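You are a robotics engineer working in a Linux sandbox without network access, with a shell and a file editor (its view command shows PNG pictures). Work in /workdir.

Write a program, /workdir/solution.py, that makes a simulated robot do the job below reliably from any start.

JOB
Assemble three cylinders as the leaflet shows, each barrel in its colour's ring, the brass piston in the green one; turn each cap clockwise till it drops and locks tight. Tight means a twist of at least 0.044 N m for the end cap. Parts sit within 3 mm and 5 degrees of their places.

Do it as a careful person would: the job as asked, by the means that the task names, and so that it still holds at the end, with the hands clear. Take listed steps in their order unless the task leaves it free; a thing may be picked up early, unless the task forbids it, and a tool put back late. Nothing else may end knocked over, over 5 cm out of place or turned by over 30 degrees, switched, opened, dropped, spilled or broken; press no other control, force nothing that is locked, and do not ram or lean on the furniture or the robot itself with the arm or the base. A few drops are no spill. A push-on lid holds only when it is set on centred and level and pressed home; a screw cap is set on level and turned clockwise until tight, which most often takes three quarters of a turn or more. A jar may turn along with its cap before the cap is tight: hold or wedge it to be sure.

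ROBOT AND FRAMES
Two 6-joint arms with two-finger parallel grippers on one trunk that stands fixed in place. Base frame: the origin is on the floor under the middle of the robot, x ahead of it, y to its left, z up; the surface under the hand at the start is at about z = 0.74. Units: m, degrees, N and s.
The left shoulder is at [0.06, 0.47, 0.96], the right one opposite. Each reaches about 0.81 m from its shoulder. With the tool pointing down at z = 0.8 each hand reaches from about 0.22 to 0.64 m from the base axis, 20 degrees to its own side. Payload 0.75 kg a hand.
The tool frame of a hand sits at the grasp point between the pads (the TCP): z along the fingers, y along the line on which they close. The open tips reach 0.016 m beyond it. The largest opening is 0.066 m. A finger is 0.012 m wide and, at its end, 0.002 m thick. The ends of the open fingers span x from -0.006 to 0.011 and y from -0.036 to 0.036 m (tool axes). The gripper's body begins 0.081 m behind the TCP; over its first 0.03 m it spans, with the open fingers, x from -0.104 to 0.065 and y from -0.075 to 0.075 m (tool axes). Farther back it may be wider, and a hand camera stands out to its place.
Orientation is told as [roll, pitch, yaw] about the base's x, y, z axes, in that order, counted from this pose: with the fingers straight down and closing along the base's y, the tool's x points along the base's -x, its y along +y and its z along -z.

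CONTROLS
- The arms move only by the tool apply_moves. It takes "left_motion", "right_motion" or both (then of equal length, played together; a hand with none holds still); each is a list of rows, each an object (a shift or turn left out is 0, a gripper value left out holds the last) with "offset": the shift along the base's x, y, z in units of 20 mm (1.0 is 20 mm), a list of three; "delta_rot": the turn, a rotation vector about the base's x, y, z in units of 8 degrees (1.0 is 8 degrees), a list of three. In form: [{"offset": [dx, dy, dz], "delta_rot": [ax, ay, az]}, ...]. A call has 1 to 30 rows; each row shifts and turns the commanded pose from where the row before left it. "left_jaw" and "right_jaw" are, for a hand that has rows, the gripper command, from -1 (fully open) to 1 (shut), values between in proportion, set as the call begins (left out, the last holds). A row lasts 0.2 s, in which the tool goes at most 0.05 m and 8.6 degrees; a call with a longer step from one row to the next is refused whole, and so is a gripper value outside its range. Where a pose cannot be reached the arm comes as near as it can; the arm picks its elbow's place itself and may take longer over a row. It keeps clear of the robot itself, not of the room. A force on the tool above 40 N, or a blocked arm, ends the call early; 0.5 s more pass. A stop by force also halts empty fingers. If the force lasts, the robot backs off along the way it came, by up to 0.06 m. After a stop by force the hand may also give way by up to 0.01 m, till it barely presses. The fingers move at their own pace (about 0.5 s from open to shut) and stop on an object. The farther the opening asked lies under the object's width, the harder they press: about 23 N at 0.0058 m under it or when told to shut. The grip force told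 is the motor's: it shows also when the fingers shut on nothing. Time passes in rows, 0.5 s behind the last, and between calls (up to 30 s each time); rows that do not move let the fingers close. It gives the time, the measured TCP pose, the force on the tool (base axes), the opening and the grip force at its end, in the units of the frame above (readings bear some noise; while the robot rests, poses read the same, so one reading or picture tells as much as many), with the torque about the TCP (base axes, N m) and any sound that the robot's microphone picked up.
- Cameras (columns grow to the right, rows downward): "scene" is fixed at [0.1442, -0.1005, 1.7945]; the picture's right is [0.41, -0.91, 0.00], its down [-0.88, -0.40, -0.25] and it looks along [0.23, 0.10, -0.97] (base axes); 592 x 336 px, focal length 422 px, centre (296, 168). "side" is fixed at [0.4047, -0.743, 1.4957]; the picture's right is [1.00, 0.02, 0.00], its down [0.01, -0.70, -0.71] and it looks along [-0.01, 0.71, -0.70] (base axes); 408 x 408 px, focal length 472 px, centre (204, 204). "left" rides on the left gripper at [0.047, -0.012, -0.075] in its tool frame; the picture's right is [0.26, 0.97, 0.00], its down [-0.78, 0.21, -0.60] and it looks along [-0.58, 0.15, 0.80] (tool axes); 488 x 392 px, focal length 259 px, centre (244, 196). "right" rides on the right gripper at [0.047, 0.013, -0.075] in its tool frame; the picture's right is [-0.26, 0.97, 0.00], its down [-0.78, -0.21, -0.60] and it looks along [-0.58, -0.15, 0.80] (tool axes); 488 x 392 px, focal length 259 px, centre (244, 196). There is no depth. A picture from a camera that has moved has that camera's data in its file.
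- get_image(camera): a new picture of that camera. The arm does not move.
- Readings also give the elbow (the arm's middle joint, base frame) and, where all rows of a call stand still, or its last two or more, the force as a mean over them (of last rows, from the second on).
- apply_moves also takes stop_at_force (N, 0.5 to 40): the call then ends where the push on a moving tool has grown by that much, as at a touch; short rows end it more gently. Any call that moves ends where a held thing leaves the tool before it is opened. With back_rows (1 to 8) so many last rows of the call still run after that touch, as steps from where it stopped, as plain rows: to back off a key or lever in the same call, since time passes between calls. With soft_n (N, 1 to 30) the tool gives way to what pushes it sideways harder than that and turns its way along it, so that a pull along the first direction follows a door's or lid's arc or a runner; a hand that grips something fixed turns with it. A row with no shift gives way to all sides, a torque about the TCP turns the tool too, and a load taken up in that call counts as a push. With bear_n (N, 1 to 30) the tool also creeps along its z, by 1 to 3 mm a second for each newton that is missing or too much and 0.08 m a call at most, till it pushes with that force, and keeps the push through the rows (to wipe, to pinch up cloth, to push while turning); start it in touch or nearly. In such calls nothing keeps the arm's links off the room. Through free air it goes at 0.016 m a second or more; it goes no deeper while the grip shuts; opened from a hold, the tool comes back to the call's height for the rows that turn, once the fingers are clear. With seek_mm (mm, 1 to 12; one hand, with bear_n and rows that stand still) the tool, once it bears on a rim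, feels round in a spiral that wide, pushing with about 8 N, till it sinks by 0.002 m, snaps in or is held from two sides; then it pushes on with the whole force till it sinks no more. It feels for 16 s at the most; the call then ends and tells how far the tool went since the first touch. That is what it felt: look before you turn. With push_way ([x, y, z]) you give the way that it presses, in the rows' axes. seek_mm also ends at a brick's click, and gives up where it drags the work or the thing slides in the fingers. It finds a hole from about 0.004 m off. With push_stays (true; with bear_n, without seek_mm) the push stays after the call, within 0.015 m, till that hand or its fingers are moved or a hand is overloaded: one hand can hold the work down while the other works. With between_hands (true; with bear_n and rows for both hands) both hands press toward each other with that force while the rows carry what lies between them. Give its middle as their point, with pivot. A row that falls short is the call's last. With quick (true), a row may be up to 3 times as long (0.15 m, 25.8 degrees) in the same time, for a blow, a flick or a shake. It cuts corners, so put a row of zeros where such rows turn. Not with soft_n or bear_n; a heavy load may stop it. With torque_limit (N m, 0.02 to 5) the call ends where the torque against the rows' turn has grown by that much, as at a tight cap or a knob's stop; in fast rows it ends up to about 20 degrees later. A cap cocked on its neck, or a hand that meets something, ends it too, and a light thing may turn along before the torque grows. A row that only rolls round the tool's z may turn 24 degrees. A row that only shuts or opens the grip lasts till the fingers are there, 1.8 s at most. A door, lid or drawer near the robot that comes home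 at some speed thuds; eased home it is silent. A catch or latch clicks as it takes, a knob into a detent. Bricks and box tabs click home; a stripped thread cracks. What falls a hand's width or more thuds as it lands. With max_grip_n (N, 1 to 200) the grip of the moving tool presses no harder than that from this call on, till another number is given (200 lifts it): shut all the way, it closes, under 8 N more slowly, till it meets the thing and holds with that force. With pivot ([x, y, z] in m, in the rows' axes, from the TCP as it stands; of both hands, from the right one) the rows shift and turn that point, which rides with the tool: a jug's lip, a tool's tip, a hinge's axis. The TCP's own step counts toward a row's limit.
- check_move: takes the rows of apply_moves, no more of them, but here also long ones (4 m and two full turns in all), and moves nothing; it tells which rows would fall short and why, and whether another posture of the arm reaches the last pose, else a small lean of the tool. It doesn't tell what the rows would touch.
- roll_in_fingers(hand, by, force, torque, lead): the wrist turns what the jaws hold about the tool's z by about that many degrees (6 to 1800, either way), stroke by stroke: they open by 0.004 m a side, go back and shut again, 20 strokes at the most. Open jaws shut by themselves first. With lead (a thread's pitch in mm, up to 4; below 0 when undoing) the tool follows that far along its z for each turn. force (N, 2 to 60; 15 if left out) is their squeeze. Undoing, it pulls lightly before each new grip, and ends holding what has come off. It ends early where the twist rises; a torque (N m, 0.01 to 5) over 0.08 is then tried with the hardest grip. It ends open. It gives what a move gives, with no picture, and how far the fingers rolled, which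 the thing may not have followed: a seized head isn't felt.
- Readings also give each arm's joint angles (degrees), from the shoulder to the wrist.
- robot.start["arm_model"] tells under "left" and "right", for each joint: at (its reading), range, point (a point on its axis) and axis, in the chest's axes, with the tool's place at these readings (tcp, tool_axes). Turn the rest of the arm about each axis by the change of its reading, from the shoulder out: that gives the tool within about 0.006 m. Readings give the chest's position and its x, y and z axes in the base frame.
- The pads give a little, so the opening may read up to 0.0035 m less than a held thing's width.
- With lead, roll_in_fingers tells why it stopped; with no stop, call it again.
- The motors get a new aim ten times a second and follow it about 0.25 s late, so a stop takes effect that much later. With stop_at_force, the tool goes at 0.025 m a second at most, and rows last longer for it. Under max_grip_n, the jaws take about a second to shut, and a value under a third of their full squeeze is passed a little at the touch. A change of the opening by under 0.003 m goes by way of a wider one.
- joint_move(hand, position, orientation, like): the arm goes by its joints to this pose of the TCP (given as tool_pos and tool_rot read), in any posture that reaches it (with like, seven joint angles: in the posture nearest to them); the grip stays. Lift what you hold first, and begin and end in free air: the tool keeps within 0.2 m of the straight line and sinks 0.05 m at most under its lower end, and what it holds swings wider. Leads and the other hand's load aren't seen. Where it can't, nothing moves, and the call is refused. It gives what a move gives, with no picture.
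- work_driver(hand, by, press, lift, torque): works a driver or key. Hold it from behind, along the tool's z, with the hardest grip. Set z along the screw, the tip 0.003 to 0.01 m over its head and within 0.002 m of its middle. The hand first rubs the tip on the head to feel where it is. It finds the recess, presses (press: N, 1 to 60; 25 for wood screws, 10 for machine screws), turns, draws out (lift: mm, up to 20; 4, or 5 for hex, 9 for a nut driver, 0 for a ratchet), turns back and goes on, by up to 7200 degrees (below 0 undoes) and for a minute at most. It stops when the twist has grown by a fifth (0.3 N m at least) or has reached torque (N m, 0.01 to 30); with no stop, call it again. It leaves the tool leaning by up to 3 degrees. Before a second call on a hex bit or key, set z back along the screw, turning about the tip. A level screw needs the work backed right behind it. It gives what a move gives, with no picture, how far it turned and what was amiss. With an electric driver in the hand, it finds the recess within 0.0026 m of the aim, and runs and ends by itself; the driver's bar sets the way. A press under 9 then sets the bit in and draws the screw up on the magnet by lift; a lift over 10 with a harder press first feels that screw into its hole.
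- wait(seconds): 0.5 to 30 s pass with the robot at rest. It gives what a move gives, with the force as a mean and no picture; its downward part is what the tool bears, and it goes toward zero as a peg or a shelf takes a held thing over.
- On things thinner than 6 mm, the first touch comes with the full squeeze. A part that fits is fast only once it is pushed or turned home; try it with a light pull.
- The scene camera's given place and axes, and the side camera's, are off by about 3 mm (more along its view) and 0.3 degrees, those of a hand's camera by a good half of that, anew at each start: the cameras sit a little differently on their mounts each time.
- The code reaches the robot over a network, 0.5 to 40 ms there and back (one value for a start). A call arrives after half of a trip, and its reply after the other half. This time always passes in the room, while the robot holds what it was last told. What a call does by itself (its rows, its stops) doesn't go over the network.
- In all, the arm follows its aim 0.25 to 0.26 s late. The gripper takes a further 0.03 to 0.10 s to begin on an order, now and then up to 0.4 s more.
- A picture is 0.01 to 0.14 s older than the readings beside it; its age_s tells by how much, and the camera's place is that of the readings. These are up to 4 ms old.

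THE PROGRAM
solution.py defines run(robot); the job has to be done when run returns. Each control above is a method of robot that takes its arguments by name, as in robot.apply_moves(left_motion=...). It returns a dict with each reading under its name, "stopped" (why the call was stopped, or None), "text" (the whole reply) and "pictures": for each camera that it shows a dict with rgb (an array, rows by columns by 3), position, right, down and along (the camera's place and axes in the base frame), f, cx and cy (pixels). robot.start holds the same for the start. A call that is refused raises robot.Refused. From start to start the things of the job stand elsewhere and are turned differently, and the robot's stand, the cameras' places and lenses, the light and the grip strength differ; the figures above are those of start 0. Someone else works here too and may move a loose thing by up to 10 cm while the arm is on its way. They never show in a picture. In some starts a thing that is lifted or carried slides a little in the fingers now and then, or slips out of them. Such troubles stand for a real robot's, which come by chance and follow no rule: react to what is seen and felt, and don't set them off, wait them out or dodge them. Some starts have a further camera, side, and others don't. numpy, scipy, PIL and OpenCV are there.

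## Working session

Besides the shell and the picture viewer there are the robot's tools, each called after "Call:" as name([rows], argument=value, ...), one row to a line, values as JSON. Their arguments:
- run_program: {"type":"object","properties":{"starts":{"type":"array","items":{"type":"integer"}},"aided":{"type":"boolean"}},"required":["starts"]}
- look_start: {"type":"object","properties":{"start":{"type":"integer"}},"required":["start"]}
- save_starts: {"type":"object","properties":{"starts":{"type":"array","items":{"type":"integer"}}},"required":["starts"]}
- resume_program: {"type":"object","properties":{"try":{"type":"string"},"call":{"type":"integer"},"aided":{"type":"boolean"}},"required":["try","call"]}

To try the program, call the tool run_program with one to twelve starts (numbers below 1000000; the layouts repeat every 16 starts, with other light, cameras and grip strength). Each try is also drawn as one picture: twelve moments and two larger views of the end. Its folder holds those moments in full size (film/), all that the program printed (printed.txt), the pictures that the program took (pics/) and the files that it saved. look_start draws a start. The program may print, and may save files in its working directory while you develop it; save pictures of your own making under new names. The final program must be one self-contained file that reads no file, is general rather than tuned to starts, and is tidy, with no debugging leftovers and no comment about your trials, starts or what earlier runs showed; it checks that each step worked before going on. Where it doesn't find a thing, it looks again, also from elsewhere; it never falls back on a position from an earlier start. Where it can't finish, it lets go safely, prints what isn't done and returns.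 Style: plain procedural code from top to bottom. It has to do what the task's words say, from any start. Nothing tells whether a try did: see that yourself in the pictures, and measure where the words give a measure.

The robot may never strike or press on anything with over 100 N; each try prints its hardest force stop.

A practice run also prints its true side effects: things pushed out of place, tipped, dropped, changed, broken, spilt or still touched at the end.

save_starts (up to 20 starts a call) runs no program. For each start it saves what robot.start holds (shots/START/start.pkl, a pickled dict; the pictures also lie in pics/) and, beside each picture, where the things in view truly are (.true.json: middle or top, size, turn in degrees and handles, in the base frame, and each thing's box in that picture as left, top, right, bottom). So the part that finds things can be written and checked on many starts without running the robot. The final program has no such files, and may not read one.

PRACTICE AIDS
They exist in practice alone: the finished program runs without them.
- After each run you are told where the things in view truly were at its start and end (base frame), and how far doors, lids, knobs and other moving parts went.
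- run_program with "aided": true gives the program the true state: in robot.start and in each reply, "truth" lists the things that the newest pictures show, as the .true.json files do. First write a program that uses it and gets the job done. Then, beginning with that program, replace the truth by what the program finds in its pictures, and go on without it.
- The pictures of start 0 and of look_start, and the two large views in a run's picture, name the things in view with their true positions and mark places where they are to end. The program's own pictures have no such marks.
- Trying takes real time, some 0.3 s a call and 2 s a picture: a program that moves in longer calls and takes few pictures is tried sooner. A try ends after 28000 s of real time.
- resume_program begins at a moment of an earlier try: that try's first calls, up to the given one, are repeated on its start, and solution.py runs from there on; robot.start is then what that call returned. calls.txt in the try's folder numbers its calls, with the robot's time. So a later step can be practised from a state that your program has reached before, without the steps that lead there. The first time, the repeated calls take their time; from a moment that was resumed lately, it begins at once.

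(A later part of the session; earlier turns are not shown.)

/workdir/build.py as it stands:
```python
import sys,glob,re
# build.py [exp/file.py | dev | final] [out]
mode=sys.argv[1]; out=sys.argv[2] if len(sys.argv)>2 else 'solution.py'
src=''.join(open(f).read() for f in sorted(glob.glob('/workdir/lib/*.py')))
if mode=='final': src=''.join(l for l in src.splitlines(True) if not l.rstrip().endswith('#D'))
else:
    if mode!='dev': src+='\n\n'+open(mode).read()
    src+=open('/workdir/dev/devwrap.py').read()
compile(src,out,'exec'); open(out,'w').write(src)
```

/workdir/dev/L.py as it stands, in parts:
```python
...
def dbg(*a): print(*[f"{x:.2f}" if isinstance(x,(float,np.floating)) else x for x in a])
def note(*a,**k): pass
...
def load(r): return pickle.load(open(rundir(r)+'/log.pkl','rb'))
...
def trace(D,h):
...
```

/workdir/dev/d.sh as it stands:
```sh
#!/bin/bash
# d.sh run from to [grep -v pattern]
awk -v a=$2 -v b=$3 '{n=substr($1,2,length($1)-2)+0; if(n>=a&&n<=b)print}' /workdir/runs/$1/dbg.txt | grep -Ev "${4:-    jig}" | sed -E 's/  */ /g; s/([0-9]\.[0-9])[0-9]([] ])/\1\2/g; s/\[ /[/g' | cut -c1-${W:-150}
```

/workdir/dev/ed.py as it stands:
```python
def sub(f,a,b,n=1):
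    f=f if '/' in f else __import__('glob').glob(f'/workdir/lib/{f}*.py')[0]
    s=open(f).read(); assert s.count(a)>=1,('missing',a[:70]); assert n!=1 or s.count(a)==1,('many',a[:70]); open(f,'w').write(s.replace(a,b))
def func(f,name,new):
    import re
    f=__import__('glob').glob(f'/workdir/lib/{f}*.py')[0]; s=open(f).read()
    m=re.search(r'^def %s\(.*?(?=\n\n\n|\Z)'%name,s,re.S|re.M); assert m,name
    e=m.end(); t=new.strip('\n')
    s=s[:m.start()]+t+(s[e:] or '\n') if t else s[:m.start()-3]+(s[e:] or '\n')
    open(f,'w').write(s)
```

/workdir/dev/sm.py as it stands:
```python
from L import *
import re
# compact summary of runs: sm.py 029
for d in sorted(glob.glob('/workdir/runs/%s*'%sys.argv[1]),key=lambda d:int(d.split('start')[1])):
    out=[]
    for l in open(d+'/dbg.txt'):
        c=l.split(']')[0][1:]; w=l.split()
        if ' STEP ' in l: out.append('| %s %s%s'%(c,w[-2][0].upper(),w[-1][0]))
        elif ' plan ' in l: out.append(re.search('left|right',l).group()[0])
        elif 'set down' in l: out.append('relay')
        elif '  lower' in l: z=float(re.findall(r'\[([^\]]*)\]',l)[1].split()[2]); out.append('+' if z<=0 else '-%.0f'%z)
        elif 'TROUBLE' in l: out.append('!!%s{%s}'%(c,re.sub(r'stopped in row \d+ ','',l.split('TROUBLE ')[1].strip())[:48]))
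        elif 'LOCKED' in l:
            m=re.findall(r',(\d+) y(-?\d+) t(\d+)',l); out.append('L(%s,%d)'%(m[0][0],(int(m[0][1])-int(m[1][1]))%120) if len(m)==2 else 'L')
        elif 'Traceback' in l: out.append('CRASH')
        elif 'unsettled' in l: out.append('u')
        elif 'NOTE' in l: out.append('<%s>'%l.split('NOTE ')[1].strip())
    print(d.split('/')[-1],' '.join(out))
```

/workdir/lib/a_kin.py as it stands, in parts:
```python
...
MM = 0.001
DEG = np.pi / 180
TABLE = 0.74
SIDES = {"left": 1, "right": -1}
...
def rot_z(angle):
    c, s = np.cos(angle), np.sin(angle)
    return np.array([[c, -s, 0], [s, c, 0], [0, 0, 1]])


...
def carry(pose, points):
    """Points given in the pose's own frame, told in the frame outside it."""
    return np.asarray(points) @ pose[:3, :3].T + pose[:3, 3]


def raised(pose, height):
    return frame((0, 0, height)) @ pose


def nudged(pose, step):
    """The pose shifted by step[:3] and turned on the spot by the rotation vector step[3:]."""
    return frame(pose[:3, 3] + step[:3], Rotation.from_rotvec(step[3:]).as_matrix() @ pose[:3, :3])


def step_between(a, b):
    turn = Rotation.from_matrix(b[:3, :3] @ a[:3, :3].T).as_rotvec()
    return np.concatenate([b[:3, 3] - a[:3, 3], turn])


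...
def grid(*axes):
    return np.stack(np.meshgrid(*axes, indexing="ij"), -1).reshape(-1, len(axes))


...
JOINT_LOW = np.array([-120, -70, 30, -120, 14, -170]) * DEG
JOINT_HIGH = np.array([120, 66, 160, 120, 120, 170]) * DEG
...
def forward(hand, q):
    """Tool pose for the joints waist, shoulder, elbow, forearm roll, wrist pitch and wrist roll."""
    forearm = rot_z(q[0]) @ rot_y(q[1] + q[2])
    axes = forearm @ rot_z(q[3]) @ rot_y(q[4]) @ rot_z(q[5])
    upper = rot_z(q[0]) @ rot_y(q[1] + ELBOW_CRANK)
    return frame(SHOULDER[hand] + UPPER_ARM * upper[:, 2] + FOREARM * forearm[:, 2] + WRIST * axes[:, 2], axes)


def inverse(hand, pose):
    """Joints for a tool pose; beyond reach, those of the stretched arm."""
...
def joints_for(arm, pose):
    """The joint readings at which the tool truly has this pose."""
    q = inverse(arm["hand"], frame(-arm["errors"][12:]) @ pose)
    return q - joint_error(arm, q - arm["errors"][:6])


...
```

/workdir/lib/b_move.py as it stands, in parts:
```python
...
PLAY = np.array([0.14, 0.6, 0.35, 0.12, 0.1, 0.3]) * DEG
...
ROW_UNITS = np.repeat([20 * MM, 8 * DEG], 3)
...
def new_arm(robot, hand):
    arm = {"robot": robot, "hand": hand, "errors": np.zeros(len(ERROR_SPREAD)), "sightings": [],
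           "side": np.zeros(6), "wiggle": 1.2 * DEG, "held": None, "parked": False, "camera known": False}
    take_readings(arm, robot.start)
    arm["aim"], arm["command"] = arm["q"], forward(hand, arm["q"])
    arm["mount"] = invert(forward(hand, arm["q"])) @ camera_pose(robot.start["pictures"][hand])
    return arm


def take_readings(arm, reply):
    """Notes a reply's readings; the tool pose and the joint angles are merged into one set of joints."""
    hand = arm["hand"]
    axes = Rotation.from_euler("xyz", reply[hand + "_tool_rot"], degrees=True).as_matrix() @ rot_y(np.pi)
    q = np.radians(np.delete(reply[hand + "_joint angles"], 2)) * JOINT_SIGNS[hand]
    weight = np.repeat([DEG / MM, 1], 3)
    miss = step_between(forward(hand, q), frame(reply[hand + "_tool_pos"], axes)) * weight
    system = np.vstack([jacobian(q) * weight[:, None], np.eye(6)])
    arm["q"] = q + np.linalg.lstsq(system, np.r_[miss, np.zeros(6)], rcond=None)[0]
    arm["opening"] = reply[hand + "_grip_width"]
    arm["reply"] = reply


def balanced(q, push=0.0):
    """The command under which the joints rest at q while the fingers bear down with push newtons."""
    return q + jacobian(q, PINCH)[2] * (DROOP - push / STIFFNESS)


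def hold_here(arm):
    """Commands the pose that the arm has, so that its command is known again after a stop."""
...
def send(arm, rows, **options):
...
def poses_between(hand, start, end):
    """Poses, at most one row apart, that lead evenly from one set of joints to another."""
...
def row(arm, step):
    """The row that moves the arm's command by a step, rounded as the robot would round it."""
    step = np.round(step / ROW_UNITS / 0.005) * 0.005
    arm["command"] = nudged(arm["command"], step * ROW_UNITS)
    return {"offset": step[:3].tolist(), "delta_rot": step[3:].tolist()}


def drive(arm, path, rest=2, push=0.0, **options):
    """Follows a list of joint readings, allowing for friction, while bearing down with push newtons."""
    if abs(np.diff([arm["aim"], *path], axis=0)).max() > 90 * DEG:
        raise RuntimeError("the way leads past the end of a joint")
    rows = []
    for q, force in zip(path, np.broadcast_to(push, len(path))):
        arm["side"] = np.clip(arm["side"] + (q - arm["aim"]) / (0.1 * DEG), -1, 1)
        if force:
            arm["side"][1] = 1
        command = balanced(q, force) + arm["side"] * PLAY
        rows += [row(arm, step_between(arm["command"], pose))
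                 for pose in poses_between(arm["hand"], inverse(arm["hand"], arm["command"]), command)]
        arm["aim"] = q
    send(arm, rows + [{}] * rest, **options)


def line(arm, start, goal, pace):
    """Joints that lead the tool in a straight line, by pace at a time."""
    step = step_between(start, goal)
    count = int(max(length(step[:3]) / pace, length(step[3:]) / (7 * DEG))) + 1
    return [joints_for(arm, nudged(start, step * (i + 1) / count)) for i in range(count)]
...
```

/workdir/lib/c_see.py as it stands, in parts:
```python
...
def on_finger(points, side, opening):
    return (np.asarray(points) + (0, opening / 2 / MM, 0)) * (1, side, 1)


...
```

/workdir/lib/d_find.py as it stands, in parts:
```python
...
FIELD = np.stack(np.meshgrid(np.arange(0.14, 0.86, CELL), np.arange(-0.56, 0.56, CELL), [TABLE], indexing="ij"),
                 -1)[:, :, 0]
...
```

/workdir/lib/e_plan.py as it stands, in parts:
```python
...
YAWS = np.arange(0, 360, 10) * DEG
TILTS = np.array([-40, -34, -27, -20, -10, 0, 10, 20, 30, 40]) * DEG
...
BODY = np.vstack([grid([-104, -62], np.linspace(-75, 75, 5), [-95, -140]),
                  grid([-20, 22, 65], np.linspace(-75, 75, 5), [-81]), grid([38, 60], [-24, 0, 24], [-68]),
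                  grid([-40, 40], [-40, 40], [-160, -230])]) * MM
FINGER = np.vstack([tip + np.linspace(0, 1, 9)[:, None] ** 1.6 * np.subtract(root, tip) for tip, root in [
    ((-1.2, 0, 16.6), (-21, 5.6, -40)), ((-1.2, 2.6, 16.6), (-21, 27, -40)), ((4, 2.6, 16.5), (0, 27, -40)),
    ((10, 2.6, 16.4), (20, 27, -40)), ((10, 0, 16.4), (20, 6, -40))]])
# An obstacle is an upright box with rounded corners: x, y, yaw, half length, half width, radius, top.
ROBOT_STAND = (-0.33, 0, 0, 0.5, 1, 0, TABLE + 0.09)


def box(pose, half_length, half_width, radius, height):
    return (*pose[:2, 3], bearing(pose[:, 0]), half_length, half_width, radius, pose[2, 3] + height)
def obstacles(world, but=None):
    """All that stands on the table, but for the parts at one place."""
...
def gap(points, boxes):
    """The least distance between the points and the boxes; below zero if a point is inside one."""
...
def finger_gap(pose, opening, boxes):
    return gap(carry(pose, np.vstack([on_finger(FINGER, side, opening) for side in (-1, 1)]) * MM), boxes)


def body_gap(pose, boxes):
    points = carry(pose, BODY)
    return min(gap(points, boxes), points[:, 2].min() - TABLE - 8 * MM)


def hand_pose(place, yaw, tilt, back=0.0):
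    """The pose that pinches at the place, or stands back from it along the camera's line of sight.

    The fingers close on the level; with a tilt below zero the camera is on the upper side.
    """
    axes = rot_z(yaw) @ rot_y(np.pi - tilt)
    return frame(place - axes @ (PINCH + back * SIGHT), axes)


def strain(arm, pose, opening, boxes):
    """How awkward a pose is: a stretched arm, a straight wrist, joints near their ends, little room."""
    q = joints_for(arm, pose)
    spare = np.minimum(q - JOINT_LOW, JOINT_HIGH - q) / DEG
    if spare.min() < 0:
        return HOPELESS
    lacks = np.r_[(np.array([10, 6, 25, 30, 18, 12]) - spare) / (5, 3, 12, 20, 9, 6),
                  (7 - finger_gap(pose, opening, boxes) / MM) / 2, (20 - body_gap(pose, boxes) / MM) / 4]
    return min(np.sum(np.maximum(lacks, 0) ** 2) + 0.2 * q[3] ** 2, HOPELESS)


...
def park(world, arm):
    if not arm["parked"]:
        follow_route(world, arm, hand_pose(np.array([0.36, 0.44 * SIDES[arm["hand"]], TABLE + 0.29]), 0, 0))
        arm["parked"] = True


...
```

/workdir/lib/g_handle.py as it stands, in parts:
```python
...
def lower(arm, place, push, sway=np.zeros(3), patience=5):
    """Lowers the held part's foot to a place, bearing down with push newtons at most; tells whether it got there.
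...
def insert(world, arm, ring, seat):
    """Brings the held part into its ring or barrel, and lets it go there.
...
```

```bash
cd /workdir/dev && cat > t27.py <<'E'
from L import *
D=load('029_start2')
for h in ('left','right'):
  T=trace(D,h)
  for t in T:
    if 334<=t['i']<=343:
        print(h,t['i'],len(t['path']),t['k'].keys().__repr__()[10:],'cmd',forward(h,t['c'])[:3,3]/MM,'meas',np.array(t['r'][h+'_tool_pos'])/MM,'q',t['q']/DEG,t['r']['time_s'])
for i in (339,340,341):
    n,k,r=D['log'][i-1]; print(i,n,str(k)[:900]); print(r['text'][:200])
E
python3 t27.py
```

```text
right 334 1 ['right_motion']) cmd [468.12  26.34 813.89] meas [465.2  23.3 803.4] q [ 48.61  56.06  51.14   8.04  52.64 157.61] 470.6
right 335 1 ['right_motion']) cmd [467.92  25.74 812.29] meas [464.2  22.5 801. ] q [ 48.62  56.22  51.2    8.03  52.8  158.62] 471.3
right 336 1 ['right_motion']) cmd [468.02  25.84 810.99] meas [465.5  22.6 801. ] q [ 48.61  56.26  51.19   7.79  52.48 157.63] 472.2
right 337 1 ['right_motion']) cmd [467.82  25.64 809.69] meas [464.6  21.5 798. ] q [ 48.6   56.5   51.19   7.8   52.72 159.1 ] 472.9
right 338 1 ['right_motion']) cmd [469.12  26.74 817.09] meas [465.   22.  798.3] q [ 48.61  56.52  51.12   7.77  52.6  159.21] 473.7
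right 339 5 ['right_motion', 'right_jaw', 'max_grip_n']) cmd [469.12  26.74 817.09] meas [465.3  22.1 797.5] q [ 48.62  56.52  51.32   7.7   52.22 159.23] 475.4
right 340 9 ['right_motion']) cmd [470.52  28.14 860.39] meas [465.4  21.4 826.8] q [ 48.62  54.46  49.42   7.1   56.68 160.01] 477.8
right 341 8 ['right_motion', 'right_jaw', 'max_grip_n']) cmd [470.02  20.84 841.09] meas [464.   17.8 813. ] q [ 46.12  51.6   59.92  19.17  45.63 136.8 ] 479.9
right 343 19 ['right_motion', 'right_jaw', 'max_grip_n']) cmd [189.32 -99.56 800.89] meas [196.1 -96.7 803.2] q [ 59.54  31.11 100.85  24.06  62.11  49.92] 488.7
339 apply_moves {'right_motion': [{}, {}, {}, {}, {}], 'right_jaw': 0.3090909090909091, 'max_grip_n': 200}
time_s: 475.4
left_tool_pos: [0.3628, 0.4458, 1.0386]
left_tool_rot: [3.2, -0.4, -1.6]
left_force: [-0.4, 0.1, 0.4]
left_mean force: [0.64, -0.36, 0.0]
left_torque: [-0.03, -0.03, 0.05]
left_grip_widt
340 apply_moves {'right_motion': [{'offset': [0.09, 0.09, 0.685], 'delta_rot': [0.085, -0.07, -0.03]}, {'offset': [0.0, -0.005, 0.25], 'delta_rot': [-0.0, -0.01, -0.005]}, {'offset': [-0.005, -0.005, 0.245], 'delta_rot': [0.005, -0.0, -0.0]}, {'offset': [-0.0, -0.0, 0.245], 'delta_rot': [0.0, -0.005, -0.005]}, {'offset': [-0.005, -0.005, 0.25], 'delta_rot': [0.005, -0.005, -0.005]}, {'offset': [-0.005, -0.0, 0.245], 'delta_rot': [0.005, -0.005, -0.0]}, {'offset': [-0.005, -0.005, 0.245], 'delta_rot': [0.005, -0.005, -0.005]}, {}, {}]}
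time_s: 477.8
left_tool_pos: [0.3628, 0.4458, 1.0387]
left_tool_rot: [3.2, -0.4, -1.6]
left_force: [1.5, 0.4, 0.4]
left_mean force: [0.51, -0.25, -0.09]
left_torque: [0.0, -0.02, 0.0]
left_grip_width:
341 apply_moves {'right_motion': [{'offset': [-0.005, -0.005, -0.015], 'delta_rot': [-0.005, 0.005, -0.0]}, {'offset': [0.0, 0.0, -0.0], 'delta_rot': [-0.0, -0.0, 0.0]}, {'offset': [-0.06, -0.15, -0.445], 'delta_rot': [0.20500000000000002, -0.075, 0.63]}, {'offset': [0.0, -0.08, -0.25], 'delta_rot': [0.245, -0.16, 0.53]}, {'offset': [0.04, -0.13, -0.25], 'delta_rot': [0.23500000000000001, -0.21, 0.465]}, {'offset': [0.0, 0.0, -0.005], 'delta_rot': [0.0, 0.0, 0.0]}, {}, {}], 'right_jaw': -1.0, 'max_grip_n': 200}
time_s: 479.9
left_tool_pos: [0.3628, 0.4458, 1.0387]
left_tool_rot: [3.2, -0.4, -1.6]
left_force: [0.7, 0.0, -0.1]
left_mean force: [0.39, -0.32, -0.19]
left_torque: [-0.02, -0.03, 0.01]
left_grip_wi
```

```bash
cd /workdir && ls exp; grep -l check_move exp/* lib_old*/*; cd dev; cat > t28.py <<'E'
from L import *
seen=set()
for d in sorted(glob.glob('/workdir/runs/*/log.pkl')):
    try: D=pickle.load(open(d,'rb'))
    except Exception as e: continue
    if not isinstance(D,dict) or 'log' not in D: continue
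    for l in D['log']:
        if l[0]=='check_move':
            t=l[2] if isinstance(l[2],str) else l[2]['text']
            key=''.join(c for c in t if not c.isdigit())[:80]
            if key not in seen and len(seen)<8: seen.add(key); print(d[14:28],list(l[2].keys()) if not isinstance(l[2],str) else '',t[:400])
L=pickle.load(open('layouts.pkl','rb')); print(type(L), str(L)[:400])
E
python3 t28.py
```

```text
e1.py
e1run.py
e2.py
x.py
x1.pyTraceback (most recent call last):
  File "/workdir/dev/t28.py", line 8, in <module>
    if l[0]=='check_move':
       ~^^^
KeyError: 0
```

```bash
cd /workdir && cat > exp/cm.py <<'E'
def run(robot):
    world = {"robot": robot, "arms": [new_arm(robot, hand) for hand in SIDES], "jig": None, "leaflet": None,
             "mat": np.zeros(FIELD.shape[:2], bool), "stand": [], "loose": [], "fitted": []}
    for arm in world["arms"]:
        hold_here(arm)
        park(world, arm)
    arm = world["arms"][1]
    rng = np.random.default_rng(0)
    out = []
    boxes = obstacles(world)
    import time
    t0 = time.time()
    while len(out) < 500 and time.time() - t0 < 300:
        place = np.array([rng.uniform(0.18, 0.3), rng.uniform(-0.47, 0.05), TABLE + 0.013])
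        yaw, tilt = rng.choice(YAWS), rng.choice(TILTS)
        pose = hand_pose(place, yaw, tilt)
        c = strain(arm, pose, 0.02, boxes)
        if c > 12:
            continue
        qs = [joints_for(arm, raised(pose, h)) for h in (0.2, 0.1, 0.05, 0)]
        path = list(np.linspace(arm["q"], qs[0], 8)[1:]) + qs[1:]
        poses = [arm["command"]] + [forward("right", q) for q in path]
        rows = [dict(offset=(s[:3] / 0.02).tolist(), delta_rot=(s[3:] / (8 * DEG)).tolist()) for s in map(step_between, poses, poses[1:])]
        try:
            r = robot.check_move(right_motion=rows)
        except robot.Refused as e:
            r = {"text": "REFUSED " + str(e)}
        out.append((place, yaw, tilt, c, qs[-1], r["text"]))
        if len(out) == 1: print(r.keys())
    note("cm", out=out)
E
python3 build.py exp/cm.py; cd dev; python3 -c "
import pickle
L=pickle.load(open('layouts.pkl','rb')); print(type(L), str(L)[:300])"
```

```text
<class 'dict'> {5: [{'name': 'wide-bore barrel', 'centre': [0.343, 0.224, 0.752], 'size': [0.04, 0.04, 0.025], 'yaw': -179.0, 'tilt': 0, 'foot_top_z': [0.74, 0.765]}, {'name': 'large piston', 'centre': [0.312, 0.042, 0.751], 'size': [0.02, 0.02, 0.022], 'yaw': -76.0, 'tilt': 0, 'foot_top_z': [0.74, 0.762]}, {'name
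```

Call:
run_program(starts=[7], aided=true)

```text
start 7: the program ran to its end; ended at 30 s after 504 calls; force stops 0; side effects: none; picture: runs/030_start7/film.png
truly, at the start (base frame, m): wide-bore barrel middle [0.445, 0.066, 0.752], turned 87.0 degrees; large piston middle [0.193, -0.32, 0.751], turned -65.0 degrees; narrow-bore barrel middle [0.305, -0.033, 0.752], turned 53.0 degrees; small piston middle [0.42, -0.236, 0.751], turned 70.0 degrees; coil spring middle [0.473, -0.068, 0.748], turned -165.0 degrees; wide-bore barrel middle [0.306, 0.093, 0.752], turned 38.0 degrees; large piston middle [0.26, -0.227, 0.751], turned -28.0 degrees; coil spring middle [0.558, -0.381, 0.748], turned 85.0 degrees; end cap middle [0.271, -0.33, 0.764], turned -93.0 degrees; end cap middle [0.268, -0.388, 0.764], turned -58.0 degrees; end cap middle [0.265, -0.446, 0.764], turned -23.0 degrees; small parts tray middle [0.42, -0.375, 0.744], turned -90.0 degrees; cap stand middle [0.268, -0.388, 0.752], turned -93.0 degrees; leaflet middle [0.649, -0.101, 0.873], turned -107.0 degrees; red tape gun middle [0.359, 0.369, 0.769], turned 10.0 degrees
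truly, at the end (base frame, m): wide-bore barrel middle [0.445, 0.066, 0.752], turned 87.0 degrees; large piston middle [0.193, -0.32, 0.751], turned -65.0 degrees; narrow-bore barrel middle [0.305, -0.033, 0.752], turned 53.0 degrees; small piston middle [0.42, -0.236, 0.751], turned 70.0 degrees; wide-bore barrel middle [0.306, 0.093, 0.752], turned 38.0 degrees; large piston middle [0.26, -0.227, 0.751], turned -28.0 degrees; coil spring middle [0.558, -0.381, 0.748], turned 85.0 degrees; end cap middle [0.271, -0.33, 0.764], turned -93.0 degrees; end cap middle [0.268, -0.388, 0.764], turned -58.0 degrees; end cap middle [0.265, -0.446, 0.764], turned -23.0 degrees; red tape gun middle [0.359, 0.369, 0.769], turned 10.0 degrees; small parts tray middle [0.42, -0.375, 0.744], turned -90.0 degrees; cap stand middle [0.268, -0.388, 0.752], turned -93.0 degrees; brown carton right wall middle [0.345, 0.6, 0.744], turned to 2.0 degrees (shut 90.0, open 0.0); black plug middle [0.405, -0.601, 0.746], turned -90.0 degrees; brown carton back wall middle [0.345, 0.635, 0.751], turned to 178.0 degrees (shut 90.0, open 0.0)
truly, parts that move: brown carton back wall turns from 90 (shut) to 0 (open) degrees: 178 at the start, 178 to 178 on the way, 178 at the end; brown carton back top flap turns from 90 (shut) to 0 (open) degrees: 0 at the start, 0 to 0 on the way, 0 at the end; brown carton right wall turns from 90 (shut) to 0 (open) degrees: 2 at the start, 2 to 2 on the way, 2 at the end
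dict_keys(['stopped', 'text', 'every row is in reach', 'truth', 'pictures'])
calls 504 real 61 cpu 3
```

```bash
cd /workdir/dev; cat > t28.py <<'E'
from L import *
import collections,re
out=load('030*')['notes'][-1]['out']
C=collections.Counter(re.sub(r'[-\d.]+','#',o[5])[:150] for o in out)
for k,v in C.most_common(6): print(v,repr(k))
bad=[o for o in out if 'True' not in o[5] and 'true' not in o[5] and 'short' in o[5]]
print(len(bad))
for o in sorted(bad,key=lambda o:o[3])[:30]: print(o[0][:2]/MM,round(o[1]/DEG),round(o[2]/DEG),'%.1f'%o[3],(o[4]/DEG).round(), re.findall(r'row \d+[^;\n]{0,70}',o[5])[-1:])
E
python3 t28.py
```

```text
411 'every row is in reach'
41 "right hand would fall short: row #, # (row #: the arm would meet the robot's body; short by # m and # degrees; no clear posture reaches the last pose "
40 "right hand would fall short: row # (row #: the arm would meet the robot's body; short by # m and # degrees; no clear posture reaches the last pose fro"
4 "right hand would fall short: row #, # (row #: the arm would meet the robot's body; short by # m and # degrees; another posture of the arm reaches the "
2 "right hand would fall short: row #, #, # (row #: the arm would meet the robot's body; short by # m and # degrees; no clear posture reaches the last po"
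2 'right hand would fall short: row # (row #: joint # at its end (# is at the shoulder); short by # m and # degrees; another posture of the arm reaches t'
89
[ 189.37 -270.67] 20 -34 0.0 [ 45.  30. 122.  16.  61.  13.] ["row 9, 10 (row 9: the arm would meet the robot's body"]
[ 189.02 -183.46] 10 -34 0.0 [ 51.  35. 109.  24.  64.  25.] ["row 9, 10 (row 9: the arm would meet the robot's body"]
[ 193.77 -220.05] 170 20 0.0 [  50.   22.  129.   26.   42. -142.] ["row 10 (row 10: the arm would meet the robot's body"]
[188.91   6.69] 340 -34 0.1 [61. 49. 80. 38. 63. 60.] ["row 9, 10 (row 9: the arm would meet the robot's body"]
[ 218.02 -194.58] 210 10 0.1 [  57.   24.  122.    7.   43. -158.] ["row 10 (row 10: the arm would meet the robot's body"]
[220.34  19.37] 150 10 0.1 [ 68.  46.  77.  12.  56. -88.] ["row 10 (row 10: the arm would meet the robot's body"]
[ 194.91 -121.28] 180 10 0.1 [  64.   29.  112.   13.   44. -125.] ["row 10 (row 10: the arm would meet the robot's body"]
[ 219.22 -173.38] 150 10 0.1 [  56.   23.  124.   17.   35. -108.] ["row 10 (row 10: the arm would meet the robot's body"]
[ 190.97 -214.84] 190 40 0.1 [  47.   35.  112.   24.   68. -160.] ["row 9, 10 (row 9: the arm would meet the robot's body"]
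[206.55 -39.23] 140 20 0.2 [ 63.  36.  99.  29.  44. -98.] ["row 9, 10 (row 9: the arm would meet the robot's body"]
[ 200.88 -267.89] 190 10 0.2 [  50.   16.  138.   12.   34. -150.] ["row 10 (row 10: the arm would meet the robot's body"]
[ 188.67 -210.01] 190 20 0.2 [  54.   24.  124.   19.   48. -150.] ["row 9, 10 (row 9: the arm would meet the robot's body"]
[ 186.91 -110.98] 160 40 0.4 [  51.   37.  108.   45.   60. -141.] ["row 9, 10 (row 9: the arm would meet the robot's body"]
[ 201.27 -268.21] 330 -40 0.5 [ 27.  28. 132.  43.  53.  20.] ["row 9, 10 (row 9: the arm would meet the robot's body"]
[ 187.5  -179.57] 20 -40 0.5 [ 53.  41. 101.  21.  74.  20.] ["row 9, 10 (row 9: the arm would meet the robot's body"]
[ 224.26 -170.62] 210 0 1.0 [  62.   23.  123.    0.   34. -148.] ["row 10 (row 10: the arm would meet the robot's body"]
[232.76 -67.75] 210 0 1.0 [  67.   35.  100.    0.   46. -143.] ["row 10 (row 10: the arm would meet the robot's body"]
[236.   -38.46] 300 0 1.0 [ 67.  39.  91.  -0.  50. 127.] ["row 10 (row 10: the arm would meet the robot's body"]
[224.01 -32.2 ] 150 0 1.0 [ 70.  39.  90.   0.  51. -80.] ["row 10 (row 10: the arm would meet the robot's body"]
[234.92 -82.89] 300 0 1.0 [ 65.  33. 103.  -0.  44. 125.] ["row 10 (row 10: the arm would meet the robot's body"]
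[ 232.73 -219.72] 280 0 1.1 [ 55.  19. 132.  -0.  30. 135.] ["row 10 (row 10: the arm would meet the robot's body"]
[ 215.52 -140.57] 220 20 1.1 [  61.   35.  101.    8.   62. -164.] ["row 10 (row 10: the arm would meet the robot's body"]
[ 194.39 -311.21] 150 40 1.2 [  20.   25.  138.   39.   52. -164.] ["row 9, 10 (row 9: the arm would meet the robot's body"]
[236.1  35.7] 270 0 1.2 [ 71.  50.  69.  -0.  62. 161.] ["row 10 (row 10: the arm would meet the robot's body"]
[ 194.23 -122.2 ] 150 30 1.3 [  53.   31.  116.   43.   47. -131.] ["row 9, 10 (row 9: the arm would meet the robot's body"]
[ 209.65 -389.82] 50 -20 1.3 [ 35.  16. 144.  -8.  40.  -8.] ["row 9, 10 (row 9: the arm would meet the robot's body"]
[ 183.74 -272.77] 170 30 1.4 [  39.   22.  134.   30.   48. -157.] ["row 9, 10 (row 9: the arm would meet the robot's body"]
[ 223.48 -252.93] 150 0 1.4 [ 54.  15. 138.   0.  26. -96.] ["row 10 (row 10: the arm would meet the robot's body"]
[226.06 -63.83] 230 0 1.5 [  68.   35.   99.    0.   46. -162.] ["row 9, 10 (row 9: the arm would meet the robot's body"]
[ 197.59 -173.44] 340 -20 1.5 [ 52.  26. 122.  29.  42.  49.] ["row 10 (row 10: the arm would meet the robot's body"]
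```

```bash
cd /workdir/dev; cat > t28.py <<'E'
from L import *
import collections,re
out=load('030*')['notes'][-1]['out']
out=[o for o in out if 'joint' not in o[5][:80]]
bad=np.array(['short' in o[5] for o in out])
P=[hand_pose(*o[:3]) for o in out]
F=np.vstack([on_finger(FINGER, side, 0.066) for side in (-1, 1)]) * MM
res=[]
for xm in np.arange(0.08,0.2,0.01):
  for top in np.arange(0.0,0.3,0.015):
    b=np.array([(xm-0.5,0,0,0.5,1,0,TABLE+top)])
    g=np.array([gap(carry(p,BODY),b) for p in P]); f=np.array([gap(carry(p,F),b) for p in P])
    for name,m in (('body',g),('both',np.minimum(g,f))):
        th=m[bad].max(); res.append(((m[~bad]<=th).sum(),name,xm,top,th))
res.sort(key=lambda r:r[0]); print(res[:6])
x=np.array([o[0][0] for o in out])
for lo in np.arange(.18,.26,.01): s=(x>=lo)&(x<lo+.01); print('%.2f'%lo,s.sum(),bad[s].sum())
for o,p,b in sorted(zip(out,P,bad),key=lambda t:t[0][0][0]):
    if o[0][0]<.205 and not b: print(o[0][:2]/MM,round(o[1]/DEG),round(o[2]/DEG),'%.1f'%o[3],(o[4]/DEG).round())
L=pickle.load(open('layouts.pkl','rb'))
print(sorted((t['centre'][0],t['centre'][1],t['name'],k) for k,v in L.items() for t in v if t['centre'][0]<.25 and any(w in t['name'] for w in ('barrel','piston','spring','end cap'))))
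E
python3 t28.py
```

```text
[(np.int64(71), 'both', np.float64(0.12999999999999998), np.float64(0.0), np.float64(0.06785047286342893)), (np.int64(71), 'both', np.float64(0.15999999999999998), np.float64(0.03), np.float64(0.03785047286342891)), (np.int64(71), 'both', np.float64(0.18999999999999995), np.float64(0.06), np.float64(0.007850472863428992)), (np.int64(74), 'both', np.float64(0.14999999999999997), np.float64(0.0), np.float64(0.05411190453156978)), (np.int64(74), 'both', np.float64(0.17999999999999994), np.float64(0.03), np.float64(0.02411190453156975)), (np.int64(75), 'both', np.float64(0.13999999999999996), np.float64(0.015), np.float64(0.057850472863428926))]
0.18 15 14
0.19 18 15
0.20 19 12
0.21 27 13
0.22 43 16
0.23 40 14
0.24 42 2
0.25 43 1
0.26 44 0
[ 185.84 -128.84] 180 40 0.1 [  53.   40.  101.   33.   70. -148.]
[ 191.36 -291.71] 0 -34 0.0 [ 35.  27. 129.  23.  55.  16.]
[196.34 -56.89] 340 -34 0.1 [56. 41. 95. 39. 59. 51.]
[199.73 -56.62] 340 -34 0.1 [56. 42. 95. 39. 60. 51.]
[ 201.65 -337.67] 170 30 1.2 [  25.   21.  139.   23.   48. -164.]
[ 202.29 -367.73] 340 -20 1.5 [ 20.  15. 147.  22.  36.  20.]
[ 203.58 -118.28] 30 -40 0.4 [58. 50. 80. 18. 86. 21.]
[ 203.78 -287.33] 350 -34 0.0 [ 31.  27. 129.  27.  54.  19.]
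[203.94  19.9 ] 10 -20 0.5 [66. 55. 61. 17. 76. 50.]
[(0.194, -0.32, 'large piston', 7), (0.234, -0.198, 'large piston', 3), (0.235, -0.108, 'coil spring', 12), (0.247, -0.256, 'coil spring', 5)]
```

```bash
cd /workdir/dev; cat > t28.py <<'E'
from L import *
out=load('030*')['notes'][-1]['out']
out=[o for o in out if 'joint' not in o[5][:80]]
bad=np.array(['short' in o[5] for o in out])
P=[hand_pose(*o[:3]) for o in out]
G=grid(np.arange(-100,81,20),np.arange(0,81,20),np.arange(-200,21,20))*MM
W=np.array([np.stack([carry(p,G),carry(p,G*(1,-1,1))]) for p in P])  # n,2,g,3
for xm,top in itertools.product((.1,.13,.17),(0.03,0.06,.09,.12,.3)):
    d=np.hypot(np.maximum(W[...,0]-xm,0),np.maximum(W[...,2]-TABLE-top,0))+np.minimum(np.maximum(W[...,0]-xm,W[...,2]-TABLE-top),0); d=d.min(1)
    th=d[~bad].min(0); hit=d[bad]<th
    left=np.ones(bad.sum(),bool); s=''
    for k in range(3):
        j=hit[left].sum(0).argmax(); left&=~hit[:,j]; s+=' %s r%.0f left %d'%((G[j]/MM).round(),th[j]/MM,left.sum())
    print(xm,top,s)
E
python3 t28.py
```

```text
0.1 0.03  [  0.  40. -40.] r108 left 19 [  0.  20. -40.] r119 left 12 [-40.  60. -40.] r74 left 8
0.1 0.06  [  0.  40. -60.] r111 left 13 [  0.  20. -40.] r116 left 6 [-60.  80. -60.] r45 left 4
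0.1 0.09  [  0.  40. -40.] r104 left 13 [  0.  20. -40.] r116 left 8 [-80.  80. -80.] r25 left 6
0.1 0.12  [  0.  40. -40.] r104 left 13 [  0.  20. -40.] r116 left 8 [ -80.   80. -100.] r22 left 6
0.1 0.3  [  0.  40. -40.] r104 left 13 [  0.  20. -40.] r116 left 8 [ -80.   80. -100.] r21 left 6
0.13 0.03  [  0.  20. -60.] r102 left 22 [ 20.  60. -20.] r50 left 11 [-40.  80. -20.] r32 left 5
0.13 0.06  [  0.  40. -60.] r82 left 13 [  0.  20. -40.] r86 left 6 [-60.  80. -40.] r11 left 4
0.13 0.09  [  0.  40. -40.] r74 left 13 [  0.  20. -40.] r86 left 8 [-60.  80. -60.] r10 left 6
0.13 0.12  [  0.  40. -40.] r74 left 13 [  0.  20. -40.] r86 left 8 [-80.  80. -80.] r-9 left 6
0.13 0.3  [  0.  40. -40.] r74 left 13 [  0.  20. -40.] r86 left 8 [ -80.   80. -100.] r-9 left 6
0.17 0.03  [  0.  20. -60.] r71 left 21 [-20.  60. -20.] r21 left 10 [ 20.  60. -20.] r18 left 6
0.17 0.06  [  0.  40. -40.] r34 left 13 [  0.  20. -40.] r46 left 8 [-20.  80. -40.] r6 left 5
0.17 0.09  [  0.  40. -40.] r34 left 13 [  0.  20. -40.] r46 left 8 [-40.  80. -40.] r-13 left 6
0.17 0.12  [  0.  40. -40.] r34 left 13 [  0.  20. -40.] r46 left 8 [-60.  80. -60.] r-30 left 6
0.17 0.3  [  0.  40. -40.] r34 left 13 [  0.  20. -40.] r46 left 8 [ -80.   80. -100.] r-49 left 6
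```

```bash
cd /workdir/dev; python3 sm.py 029 | cut -c1-900; cat > t29.py <<'E'
from L import *
import collections
for r in ('029_start0','029_start2','029_start5','029_start7'):
  D=load(r); M=[]
  for h in ('left','right'):
    for t in trace(D,h):
        if len(t['path'])>4 and t['k'][h+'_motion'][-1]=={} :
            e=(t['c']-balanced(t['q']))/DEG; M.append((t['i'],h[0],e))
  E=np.array([m[2] for m in M]); print(r,np.percentile(abs(E),50,0),np.percentile(abs(E),85,0)); print([(m[0],m[1]) for m in M if abs(m[2][:5]).max()>1.3][:12])
E
python3 t29.py
```

```text
029_start0 | 40 By l + | 72 Bg l + | 111 Bw r + | 149 Py r + | 189 Pg r + | 220 Pw r + | 252 Sy r + | 288 Sg r -2 u -2 u -1 -1 -1 -1 -2 u -2 !!572{the spring does not go in} | 572 Sg relay -0 r -0 -1 -1 -0 -1 -3 u + | 802 Sw r !!804{the spring is not where it was} | 804 Sw r !!809{the spring is not where it was} | 809 Sw r !!814{the spring is not where it was} | 814 Sw r !!819{the spring is not where it was} | 819 Sw r !!824{the spring is not where it was} | 824 Sw l !!830{the spring is not where it was} | 830 Sw l !!835{the spring is not where it was} | 835 Sw r !!841{the spring is not where it was}
029_start2 | 40 By l + | 75 Bg l r + | 113 Bw l + | 150 Py l + | 189 Pg r + | 230 Pw r + | 262 Sy l + | 300 Sg r u + | 342 Sw r !!344{the spring is not where it was} | 344 Sw r u u !!375{the fingers have missed the spring} | 375 Sw r u u !!405{the fingers have missed the spring} | 405 Sw l !!411{the spring is not where it was} | 411 Sw r !!417{the spring is not where it was} | 417 Sw !!417{the way leads past the end of a joint} | 417 Sw !!417{the way leads past the end of a joint} | 417 Sw !!417{the way leads past the end of a joint}
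029_start5 | 40 By l + | 75 Bg r + | 109 Bw l + | 145 Py l + | 179 Pg l + | 213 Pw r + | 245 Sy l + | 291 Sg r + | 326 Sw r + | 362 Cy r u -1 -1 -0 -1 -0 -0 -1 -1 !!736{the cap does not go in} | 736 Cy relay -6 l -1 -1 -2 -1 -1 -1 -2 -1 !!979{the cap does not go in} | 979 Cy relay -6 l -2 -1 -2 -2 -2 -1 -1 -1 !!1211{the cap does not go in} | 1211 Cy relay -4 l -1 -1 -3 -4 -2 -2 -2 -2 !!1467{the cap does not go in} | 1467 Cy relay -5 l -2 -2 -2 -1 -2 -2 -1 -2 !!1717{the cap does not go in} | 1717 Cy relay -5 l -1 -1 -0 -1 -1 -1 -1 -1 !!1962{the cap does not go in} | 1962 Cy relay -6 l -1 -1 -1 -1 -1 -1 -1 + | 2182 Cy L(779,105) | 2231 Cg r -1 -2 -2 -1 -2 -1 -2 -0 !!2502{the cap does not go in} | 2502 Cg relay -30 !!2512{the cap is not where it was} | 2512 Cg r + | 2543 Cg L(761,116) | 2596 Cw !!2600{the cap is not where it was} | 2600 Cw !!2607{the cap is not where it was} | 2607 Cw !!261
029_start7 | 40 By l + | 73 Bg r + | 120 Bw r -4 -4 u -3 -4 -3 u -3 -3 -2 !!322{the barrel does not go in} | 322 Bw relay -8 r + | 368 Py r + | 403 Pg r + | 435 Pw r u u !!465{the fingers have missed the red piston} | 465 Pw r !!470{(right hand): the arm was blocked (arm near the } | 470 Pw r u u !!502{the fingers have missed the red piston} | 502 Pw r !!507{(right hand): the arm was blocked (arm near the } | 507 Pw r u u !!539{the fingers have missed the red piston} | 539 Pw r !!544{(right hand): the arm was blocked (arm near the } | 544 Pw r u u !!576{the fingers have missed the red piston} | 576 Pw r !!581{(right hand): the arm was blocked (arm near the }
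029_start0 [0.14 0.64 0.28 0.12 0.17 0.27] [0.24 1.03 0.58 0.27 0.38 0.47]
[(86, 'l'), (229, 'r'), (260, 'r'), (601, 'r'), (801, 'r')]
029_start2 [0.15 0.72 0.33 0.13 0.21 0.29] [0.35 1.13 0.85 0.35 0.51 0.68]
[(73, 'l'), (340, 'r'), (343, 'r'), (347, 'r'), (348, 'r'), (350, 'r'), (364, 'r'), (375, 'r'), (377, 'r'), (378, 'r'), (380, 'r'), (382, 'r')]
029_start5 [0.15 0.65 0.3  0.14 0.18 0.24] [0.29 1.04 0.63 0.3  0.35 0.51]
[(6, 'l'), (120, 'l'), (211, 'l'), (262, 'l'), (289, 'l'), (2202, 'l'), (2219, 'l'), (2545, 'l'), (2565, 'l'), (2584, 'l'), (471, 'r'), (604, 'r')]
029_start7 [0.11 0.69 0.35 0.15 0.18 0.33] [0.26 1.23 0.85 0.74 6.65 1.45]
[(118, 'r'), (439, 'r'), (454, 'r'), (465, 'r'), (468, 'r'), (469, 'r'), (474, 'r'), (476, 'r'), (491, 'r'), (502, 'r'), (505, 'r'), (506, 'r')]
```

```bash
cd /workdir/dev; cat > lw.py <<'E'
from L import *
# lw.py run from to : trails of lower() with forces
r,a,b=sys.argv[1],int(sys.argv[2]),int(sys.argv[3])
D=load(r); T={h:{t['i']:t for t in trace(D,h)} for h in SIDES}
for n in D['notes']:
    if n['tag']=='lower' and a<=n['call']<=b and len(n['trail']):
        h='left' if n['call'] in T['left'] else 'right'; tr=n['trail']; ts=[T[h][i] for i in range(n['call']-len(tr)+1,n['call']+1)]
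        F=np.array([np.array(t['r'][h+'_force'])@rot_z(t['q'][0]) for t in ts]); U_=np.array([(t['c']-balanced(t['q']))/DEG for t in ts])
        print(n['call'],n['kind'],h,(ts[0]['q']/DEG).round())
        for name,v in (('r',tr[:,0]),('t',tr[:,1]),('z',tr[:,2]),('Fz',F[:,2]))+((('Fr',F[:,0]),('uS',U_[:,1]),('uE',U_[:,2])) if len(sys.argv)>4 else ()): print('%3s'%name,' '.join('%.1f'%x for x in v))
E
python3 lw.py 029_start5 780 830 1;  python3 lw.py 029_start5 170 215 1
```

```text
791 cap left [-48.  34.  94.   9.  34. -13.]
  r 0.2 -0.1 -0.5 0.3 0.0 0.6 0.9 0.1 0.1 0.7 0.9 1.0 1.3 1.4 1.5 1.6 1.7 2.2 2.3
  t 0.6 -0.3 0.4 1.0 -0.0 0.6 0.9 -0.1 0.1 -0.1 -0.0 0.0 -0.1 0.1 0.3 0.7 0.5 0.8 0.8
  z 8.5 7.1 5.8 5.3 4.2 2.7 2.4 1.2 1.1 1.0 1.1 1.0 1.1 1.1 0.9 0.9 0.8 1.0 1.1
 Fz 0.1 1.2 0.8 0.9 1.0 -0.3 2.4 1.3 2.8 5.0 3.0 5.8 7.4 7.2 7.0 7.0 8.4 9.3 7.7
 Fr -1.6 -1.6 -2.3 -2.3 -2.2 -1.3 -0.1 -2.3 -3.5 -3.8 -1.4 -3.1 -4.6 -3.8 -5.1 -3.5 -4.6 -6.2 -4.5
 uS 0.6 0.6 0.6 0.6 0.6 0.5 0.6 0.7 0.8 0.9 1.0 1.1 1.2 1.2 1.2 1.2 1.2 1.2 1.3
 uE -0.0 -0.0 0.0 0.0 0.0 0.1 -0.0 -0.0 0.1 0.0 0.0 0.0 0.2 0.1 0.1 0.2 0.1 0.2 0.1
814 cap left [-48.  34.  94.   9.  34. -12.]
  r 0.4 0.0 -0.6 -0.6 0.6 0.4 0.4 0.1 -0.1 0.5 1.1 1.8 1.9 2.4 2.6 3.2 3.4 3.6 3.5
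  t 0.4 -1.0 0.1 -0.1 -0.4 0.0 0.1 0.0 0.3 0.3 0.2 0.1 0.3 0.1 0.0 -0.2 -0.2 -0.3 -0.2
  z 7.4 6.7 4.3 3.1 2.6 2.4 2.0 1.4 1.3 1.4 1.2 1.3 1.3 1.3 1.1 1.2 1.3 1.4 1.2
 Fz 0.4 0.6 0.7 1.9 1.4 1.0 0.5 3.8 4.5 7.1 7.4 7.8 7.3 8.0 8.5 8.2 7.9 8.5 8.4
 Fr -2.7 -1.8 -3.0 -2.1 0.5 0.4 -1.0 -0.3 -1.9 -3.9 -4.8 -2.6 -3.8 -4.3 -5.4 -5.1 -4.0 -3.8 -4.2
 uS 0.6 0.7 0.5 0.5 0.6 0.7 0.8 0.9 1.0 1.1 1.1 1.2 1.2 1.2 1.2 1.2 1.3 1.2 1.3
 uE -0.0 -0.0 0.0 -0.0 -0.0 0.0 0.0 -0.0 0.1 0.2 0.2 -0.0 0.2 0.2 0.3 0.2 0.0 0.3 0.2
174 red piston left [-43.  51.  59.  -6.  81. -18.]
  r -1.1 0.7 -0.5 -1.7 -1.3 -1.8 -1.1
  t 0.5 0.7 -0.3 -0.5 -0.6 -0.4 0.6
  z 9.9 9.3 8.0 5.0 3.4 0.8 -1.0
 Fz 1.4 1.2 0.3 1.0 1.3 0.8 0.3
 Fr -0.8 1.0 -0.5 -4.2 -2.6 -4.6 -3.4
 uS 0.4 0.6 0.6 0.4 0.4 0.3 0.4
 uE 0.0 -0.1 -0.0 -0.0 0.0 0.1 -0.0
208 brass piston left [ -49.   52.   57.   -5.   67. -156.]
  r -1.2 -1.7 -0.2 -0.5 -0.9 0.5 0.1 0.7 -0.9 -1.7
  t -0.1 -0.4 -0.9 -0.7 -0.0 0.0 0.4 0.2 0.2 0.1
  z 10.6 9.2 9.3 8.4 7.0 6.7 5.4 3.7 1.8 -0.1
 Fz 0.2 0.2 1.0 0.4 1.0 0.7 2.0 0.5 0.3 0.5
 Fr -5.0 -4.3 -2.2 -2.5 -3.7 -0.2 -3.5 1.2 -3.8 -3.2
 uS 0.4 0.4 0.6 0.6 0.6 0.7 0.6 0.7 0.6 0.5
 uE 0.0 -0.0 -0.0 0.0 0.0 0.0 0.1 -0.2 -0.0 0.1
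```

```bash
cd /workdir; cp -r lib lib_old3; cat > /tmp/e1.py <<'E'
import sys; sys.path.insert(0,'/workdir/dev')
from ed import *
# --- falling short
sub('b','''"side": np.zeros(6), "wiggle": 1.2 * DEG, "held": None, "parked": False, "camera known": False}''',
 '''"side": np.zeros(6), "wiggle": 1.2 * DEG, "held": None, "parked": False, "camera known": False,
           "shunned": []}''')
sub('b','''    arm["opening"] = reply[hand + "_grip_width"]
''','''    arm["opening"], arm["push"] = reply[hand + "_grip_width"], reply[hand + "_force"][2]
''')
sub('b','''    send(arm, rows + [{}] * rest, **options)
''','''    send(arm, rows + [{}] * rest, **options)
    if abs(arm["q"] - arm["aim"])[:5].max() > 2.5 * DEG:
        dbg("  short", arm["q"] / DEG, arm["aim"] / DEG)  #D
        arm["shunned"].append(arm["aim"])
        hold_here(arm)
        raise RuntimeError("the arm has fallen short")
''')
func('b','trim','''
def trim(arm, turns):
    """Turns the joints a little, without bearing down hard.

    A joint that has stuck is urged on harder, and one that is to stay is eased. The arm ignores tiny
    orders, so each comes with a small roll of the wrist, to and fro.
    """
    rest, side = balanced(arm["q"]), np.sign(turns)
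    urge = inverse(arm["hand"], arm["command"]) - rest
    urge[:3] = (side * np.maximum(side * urge, 0.7 * PLAY))[:3]
    urge[5] = arm["wiggle"] = -arm["wiggle"]
    command = rest + np.clip(urge + turns, -3 * DEG, 3 * DEG)
    command[1] = min(command[1], balanced(arm["q"], 9.0)[1] + PLAY[1])
    send(arm, rows_to(arm, command))
    arm["aim"], arm["side"] = arm["q"], np.zeros(6)
''')
func('b','row','''
def rows_to(arm, q):
    """The rows that move the arm's command to these joints, rounded as the robot would round them."""
    rows = []
    for pose in poses_between(arm["hand"], inverse(arm["hand"], arm["command"]), q):
        step = np.round(step_between(arm["command"], pose) / ROW_UNITS / 0.005) * 0.005
        arm["command"] = nudged(arm["command"], step * ROW_UNITS)
        rows.append({"offset": step[:3].tolist(), "delta_rot": step[3:].tolist()})
    return rows
''')
sub('b','''        command = balanced(q, force) + arm["side"] * PLAY
        rows += [row(arm, step_between(arm["command"], pose))
                 for pose in poses_between(arm["hand"], inverse(arm["hand"], arm["command"]), command)]
''','''        rows += rows_to(arm, balanced(q, force) + arm["side"] * PLAY)
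''')
sub('b','''    if abs(np.diff([arm["aim"], *path], axis=0)).max() > 90 * DEG:
        raise RuntimeError("the way leads past the end of a joint")
    rows = []
''','''    path = np.clip(np.unwrap([arm["aim"], *path], axis=0)[1:], JOINT_LOW - 2 * DEG, JOINT_HIGH + 2 * DEG)
    rows = []
''')
# --- stand clearance
sub('e','''ROBOT_STAND = (-0.33, 0, 0, 0.5, 1, 0, TABLE + 0.09)
''','''ROBOT_STAND = (-0.33, 0, 0, 0.5, 1, 0, TABLE + 0.09)
# The robot keeps these points of its hand this far from its stand.
KNUCKLES, KEEP_OFF = np.array([(0, 30, -45), (0, -30, -45)]) * MM, 43 * MM
''')
sub('e','''(7 - finger_gap(pose, opening, boxes) / MM) / 2, (20 - body_gap(pose, boxes) / MM) / 4]''',
'''(7 - finger_gap(pose, opening, boxes) / MM) / 2, (20 - body_gap(pose, boxes) / MM) / 4,
                  (12 - stand_gap(arm, q) / MM) / 5]''')
sub('e','''def hand_pose(''','''def stand_gap(arm, q):
    return gap(carry(forward(arm["hand"], q), KNUCKLES), np.array([ROBOT_STAND])) - KEEP_OFF


def hand_pose(''')
E
python3 /tmp/e1.py; cd dev; cat > t28.py <<'E'
from L import *
out=load('030*')['notes'][-1]['out']
out=[o for o in out if 'joint' not in o[5][:80]]
bad=np.array(['short' in o[5] for o in out])
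g=np.array([stand_gap({'hand':'right'},o[4]) for o in out])/MM
for lo in range(-16,20,4): s=(g>=lo)&(g<lo+4); print(lo,s.sum(),bad[s].sum(),end=' | ')
E
python3 t28.py; ./d.sh 029_start2 405 418 | tail -12
```

```text
-16 14 14 | -12 16 16 | -8 19 19 | -4 13 13 | 0 11 4 | 4 21 5 | 8 14 0 | 12 16 0 | 16 19 0 | [411] examine spring 0.1 [-1.8 -11.4 0. ] lean 0.3 T<spring 471,100,769 y47 t0>
[411] TROUBLE the spring is not where it was
[411] STEP spring white
[414] plan spring [242.9 -249.4 740. ] right tilt -27.0 yaw 50.0 cost 0.0 True
[417] examine spring 0.0 [-14.9 -14.9 0. ] lean 0.1 T<spring 470,19,769 y165 t0>
[417] TROUBLE the spring is not where it was
[417] STEP spring white
[417] TROUBLE the way leads past the end of a joint
[417] STEP spring white
[417] TROUBLE the way leads past the end of a joint
[417] STEP spring white
[417] TROUBLE the way leads past the end of a joint
```

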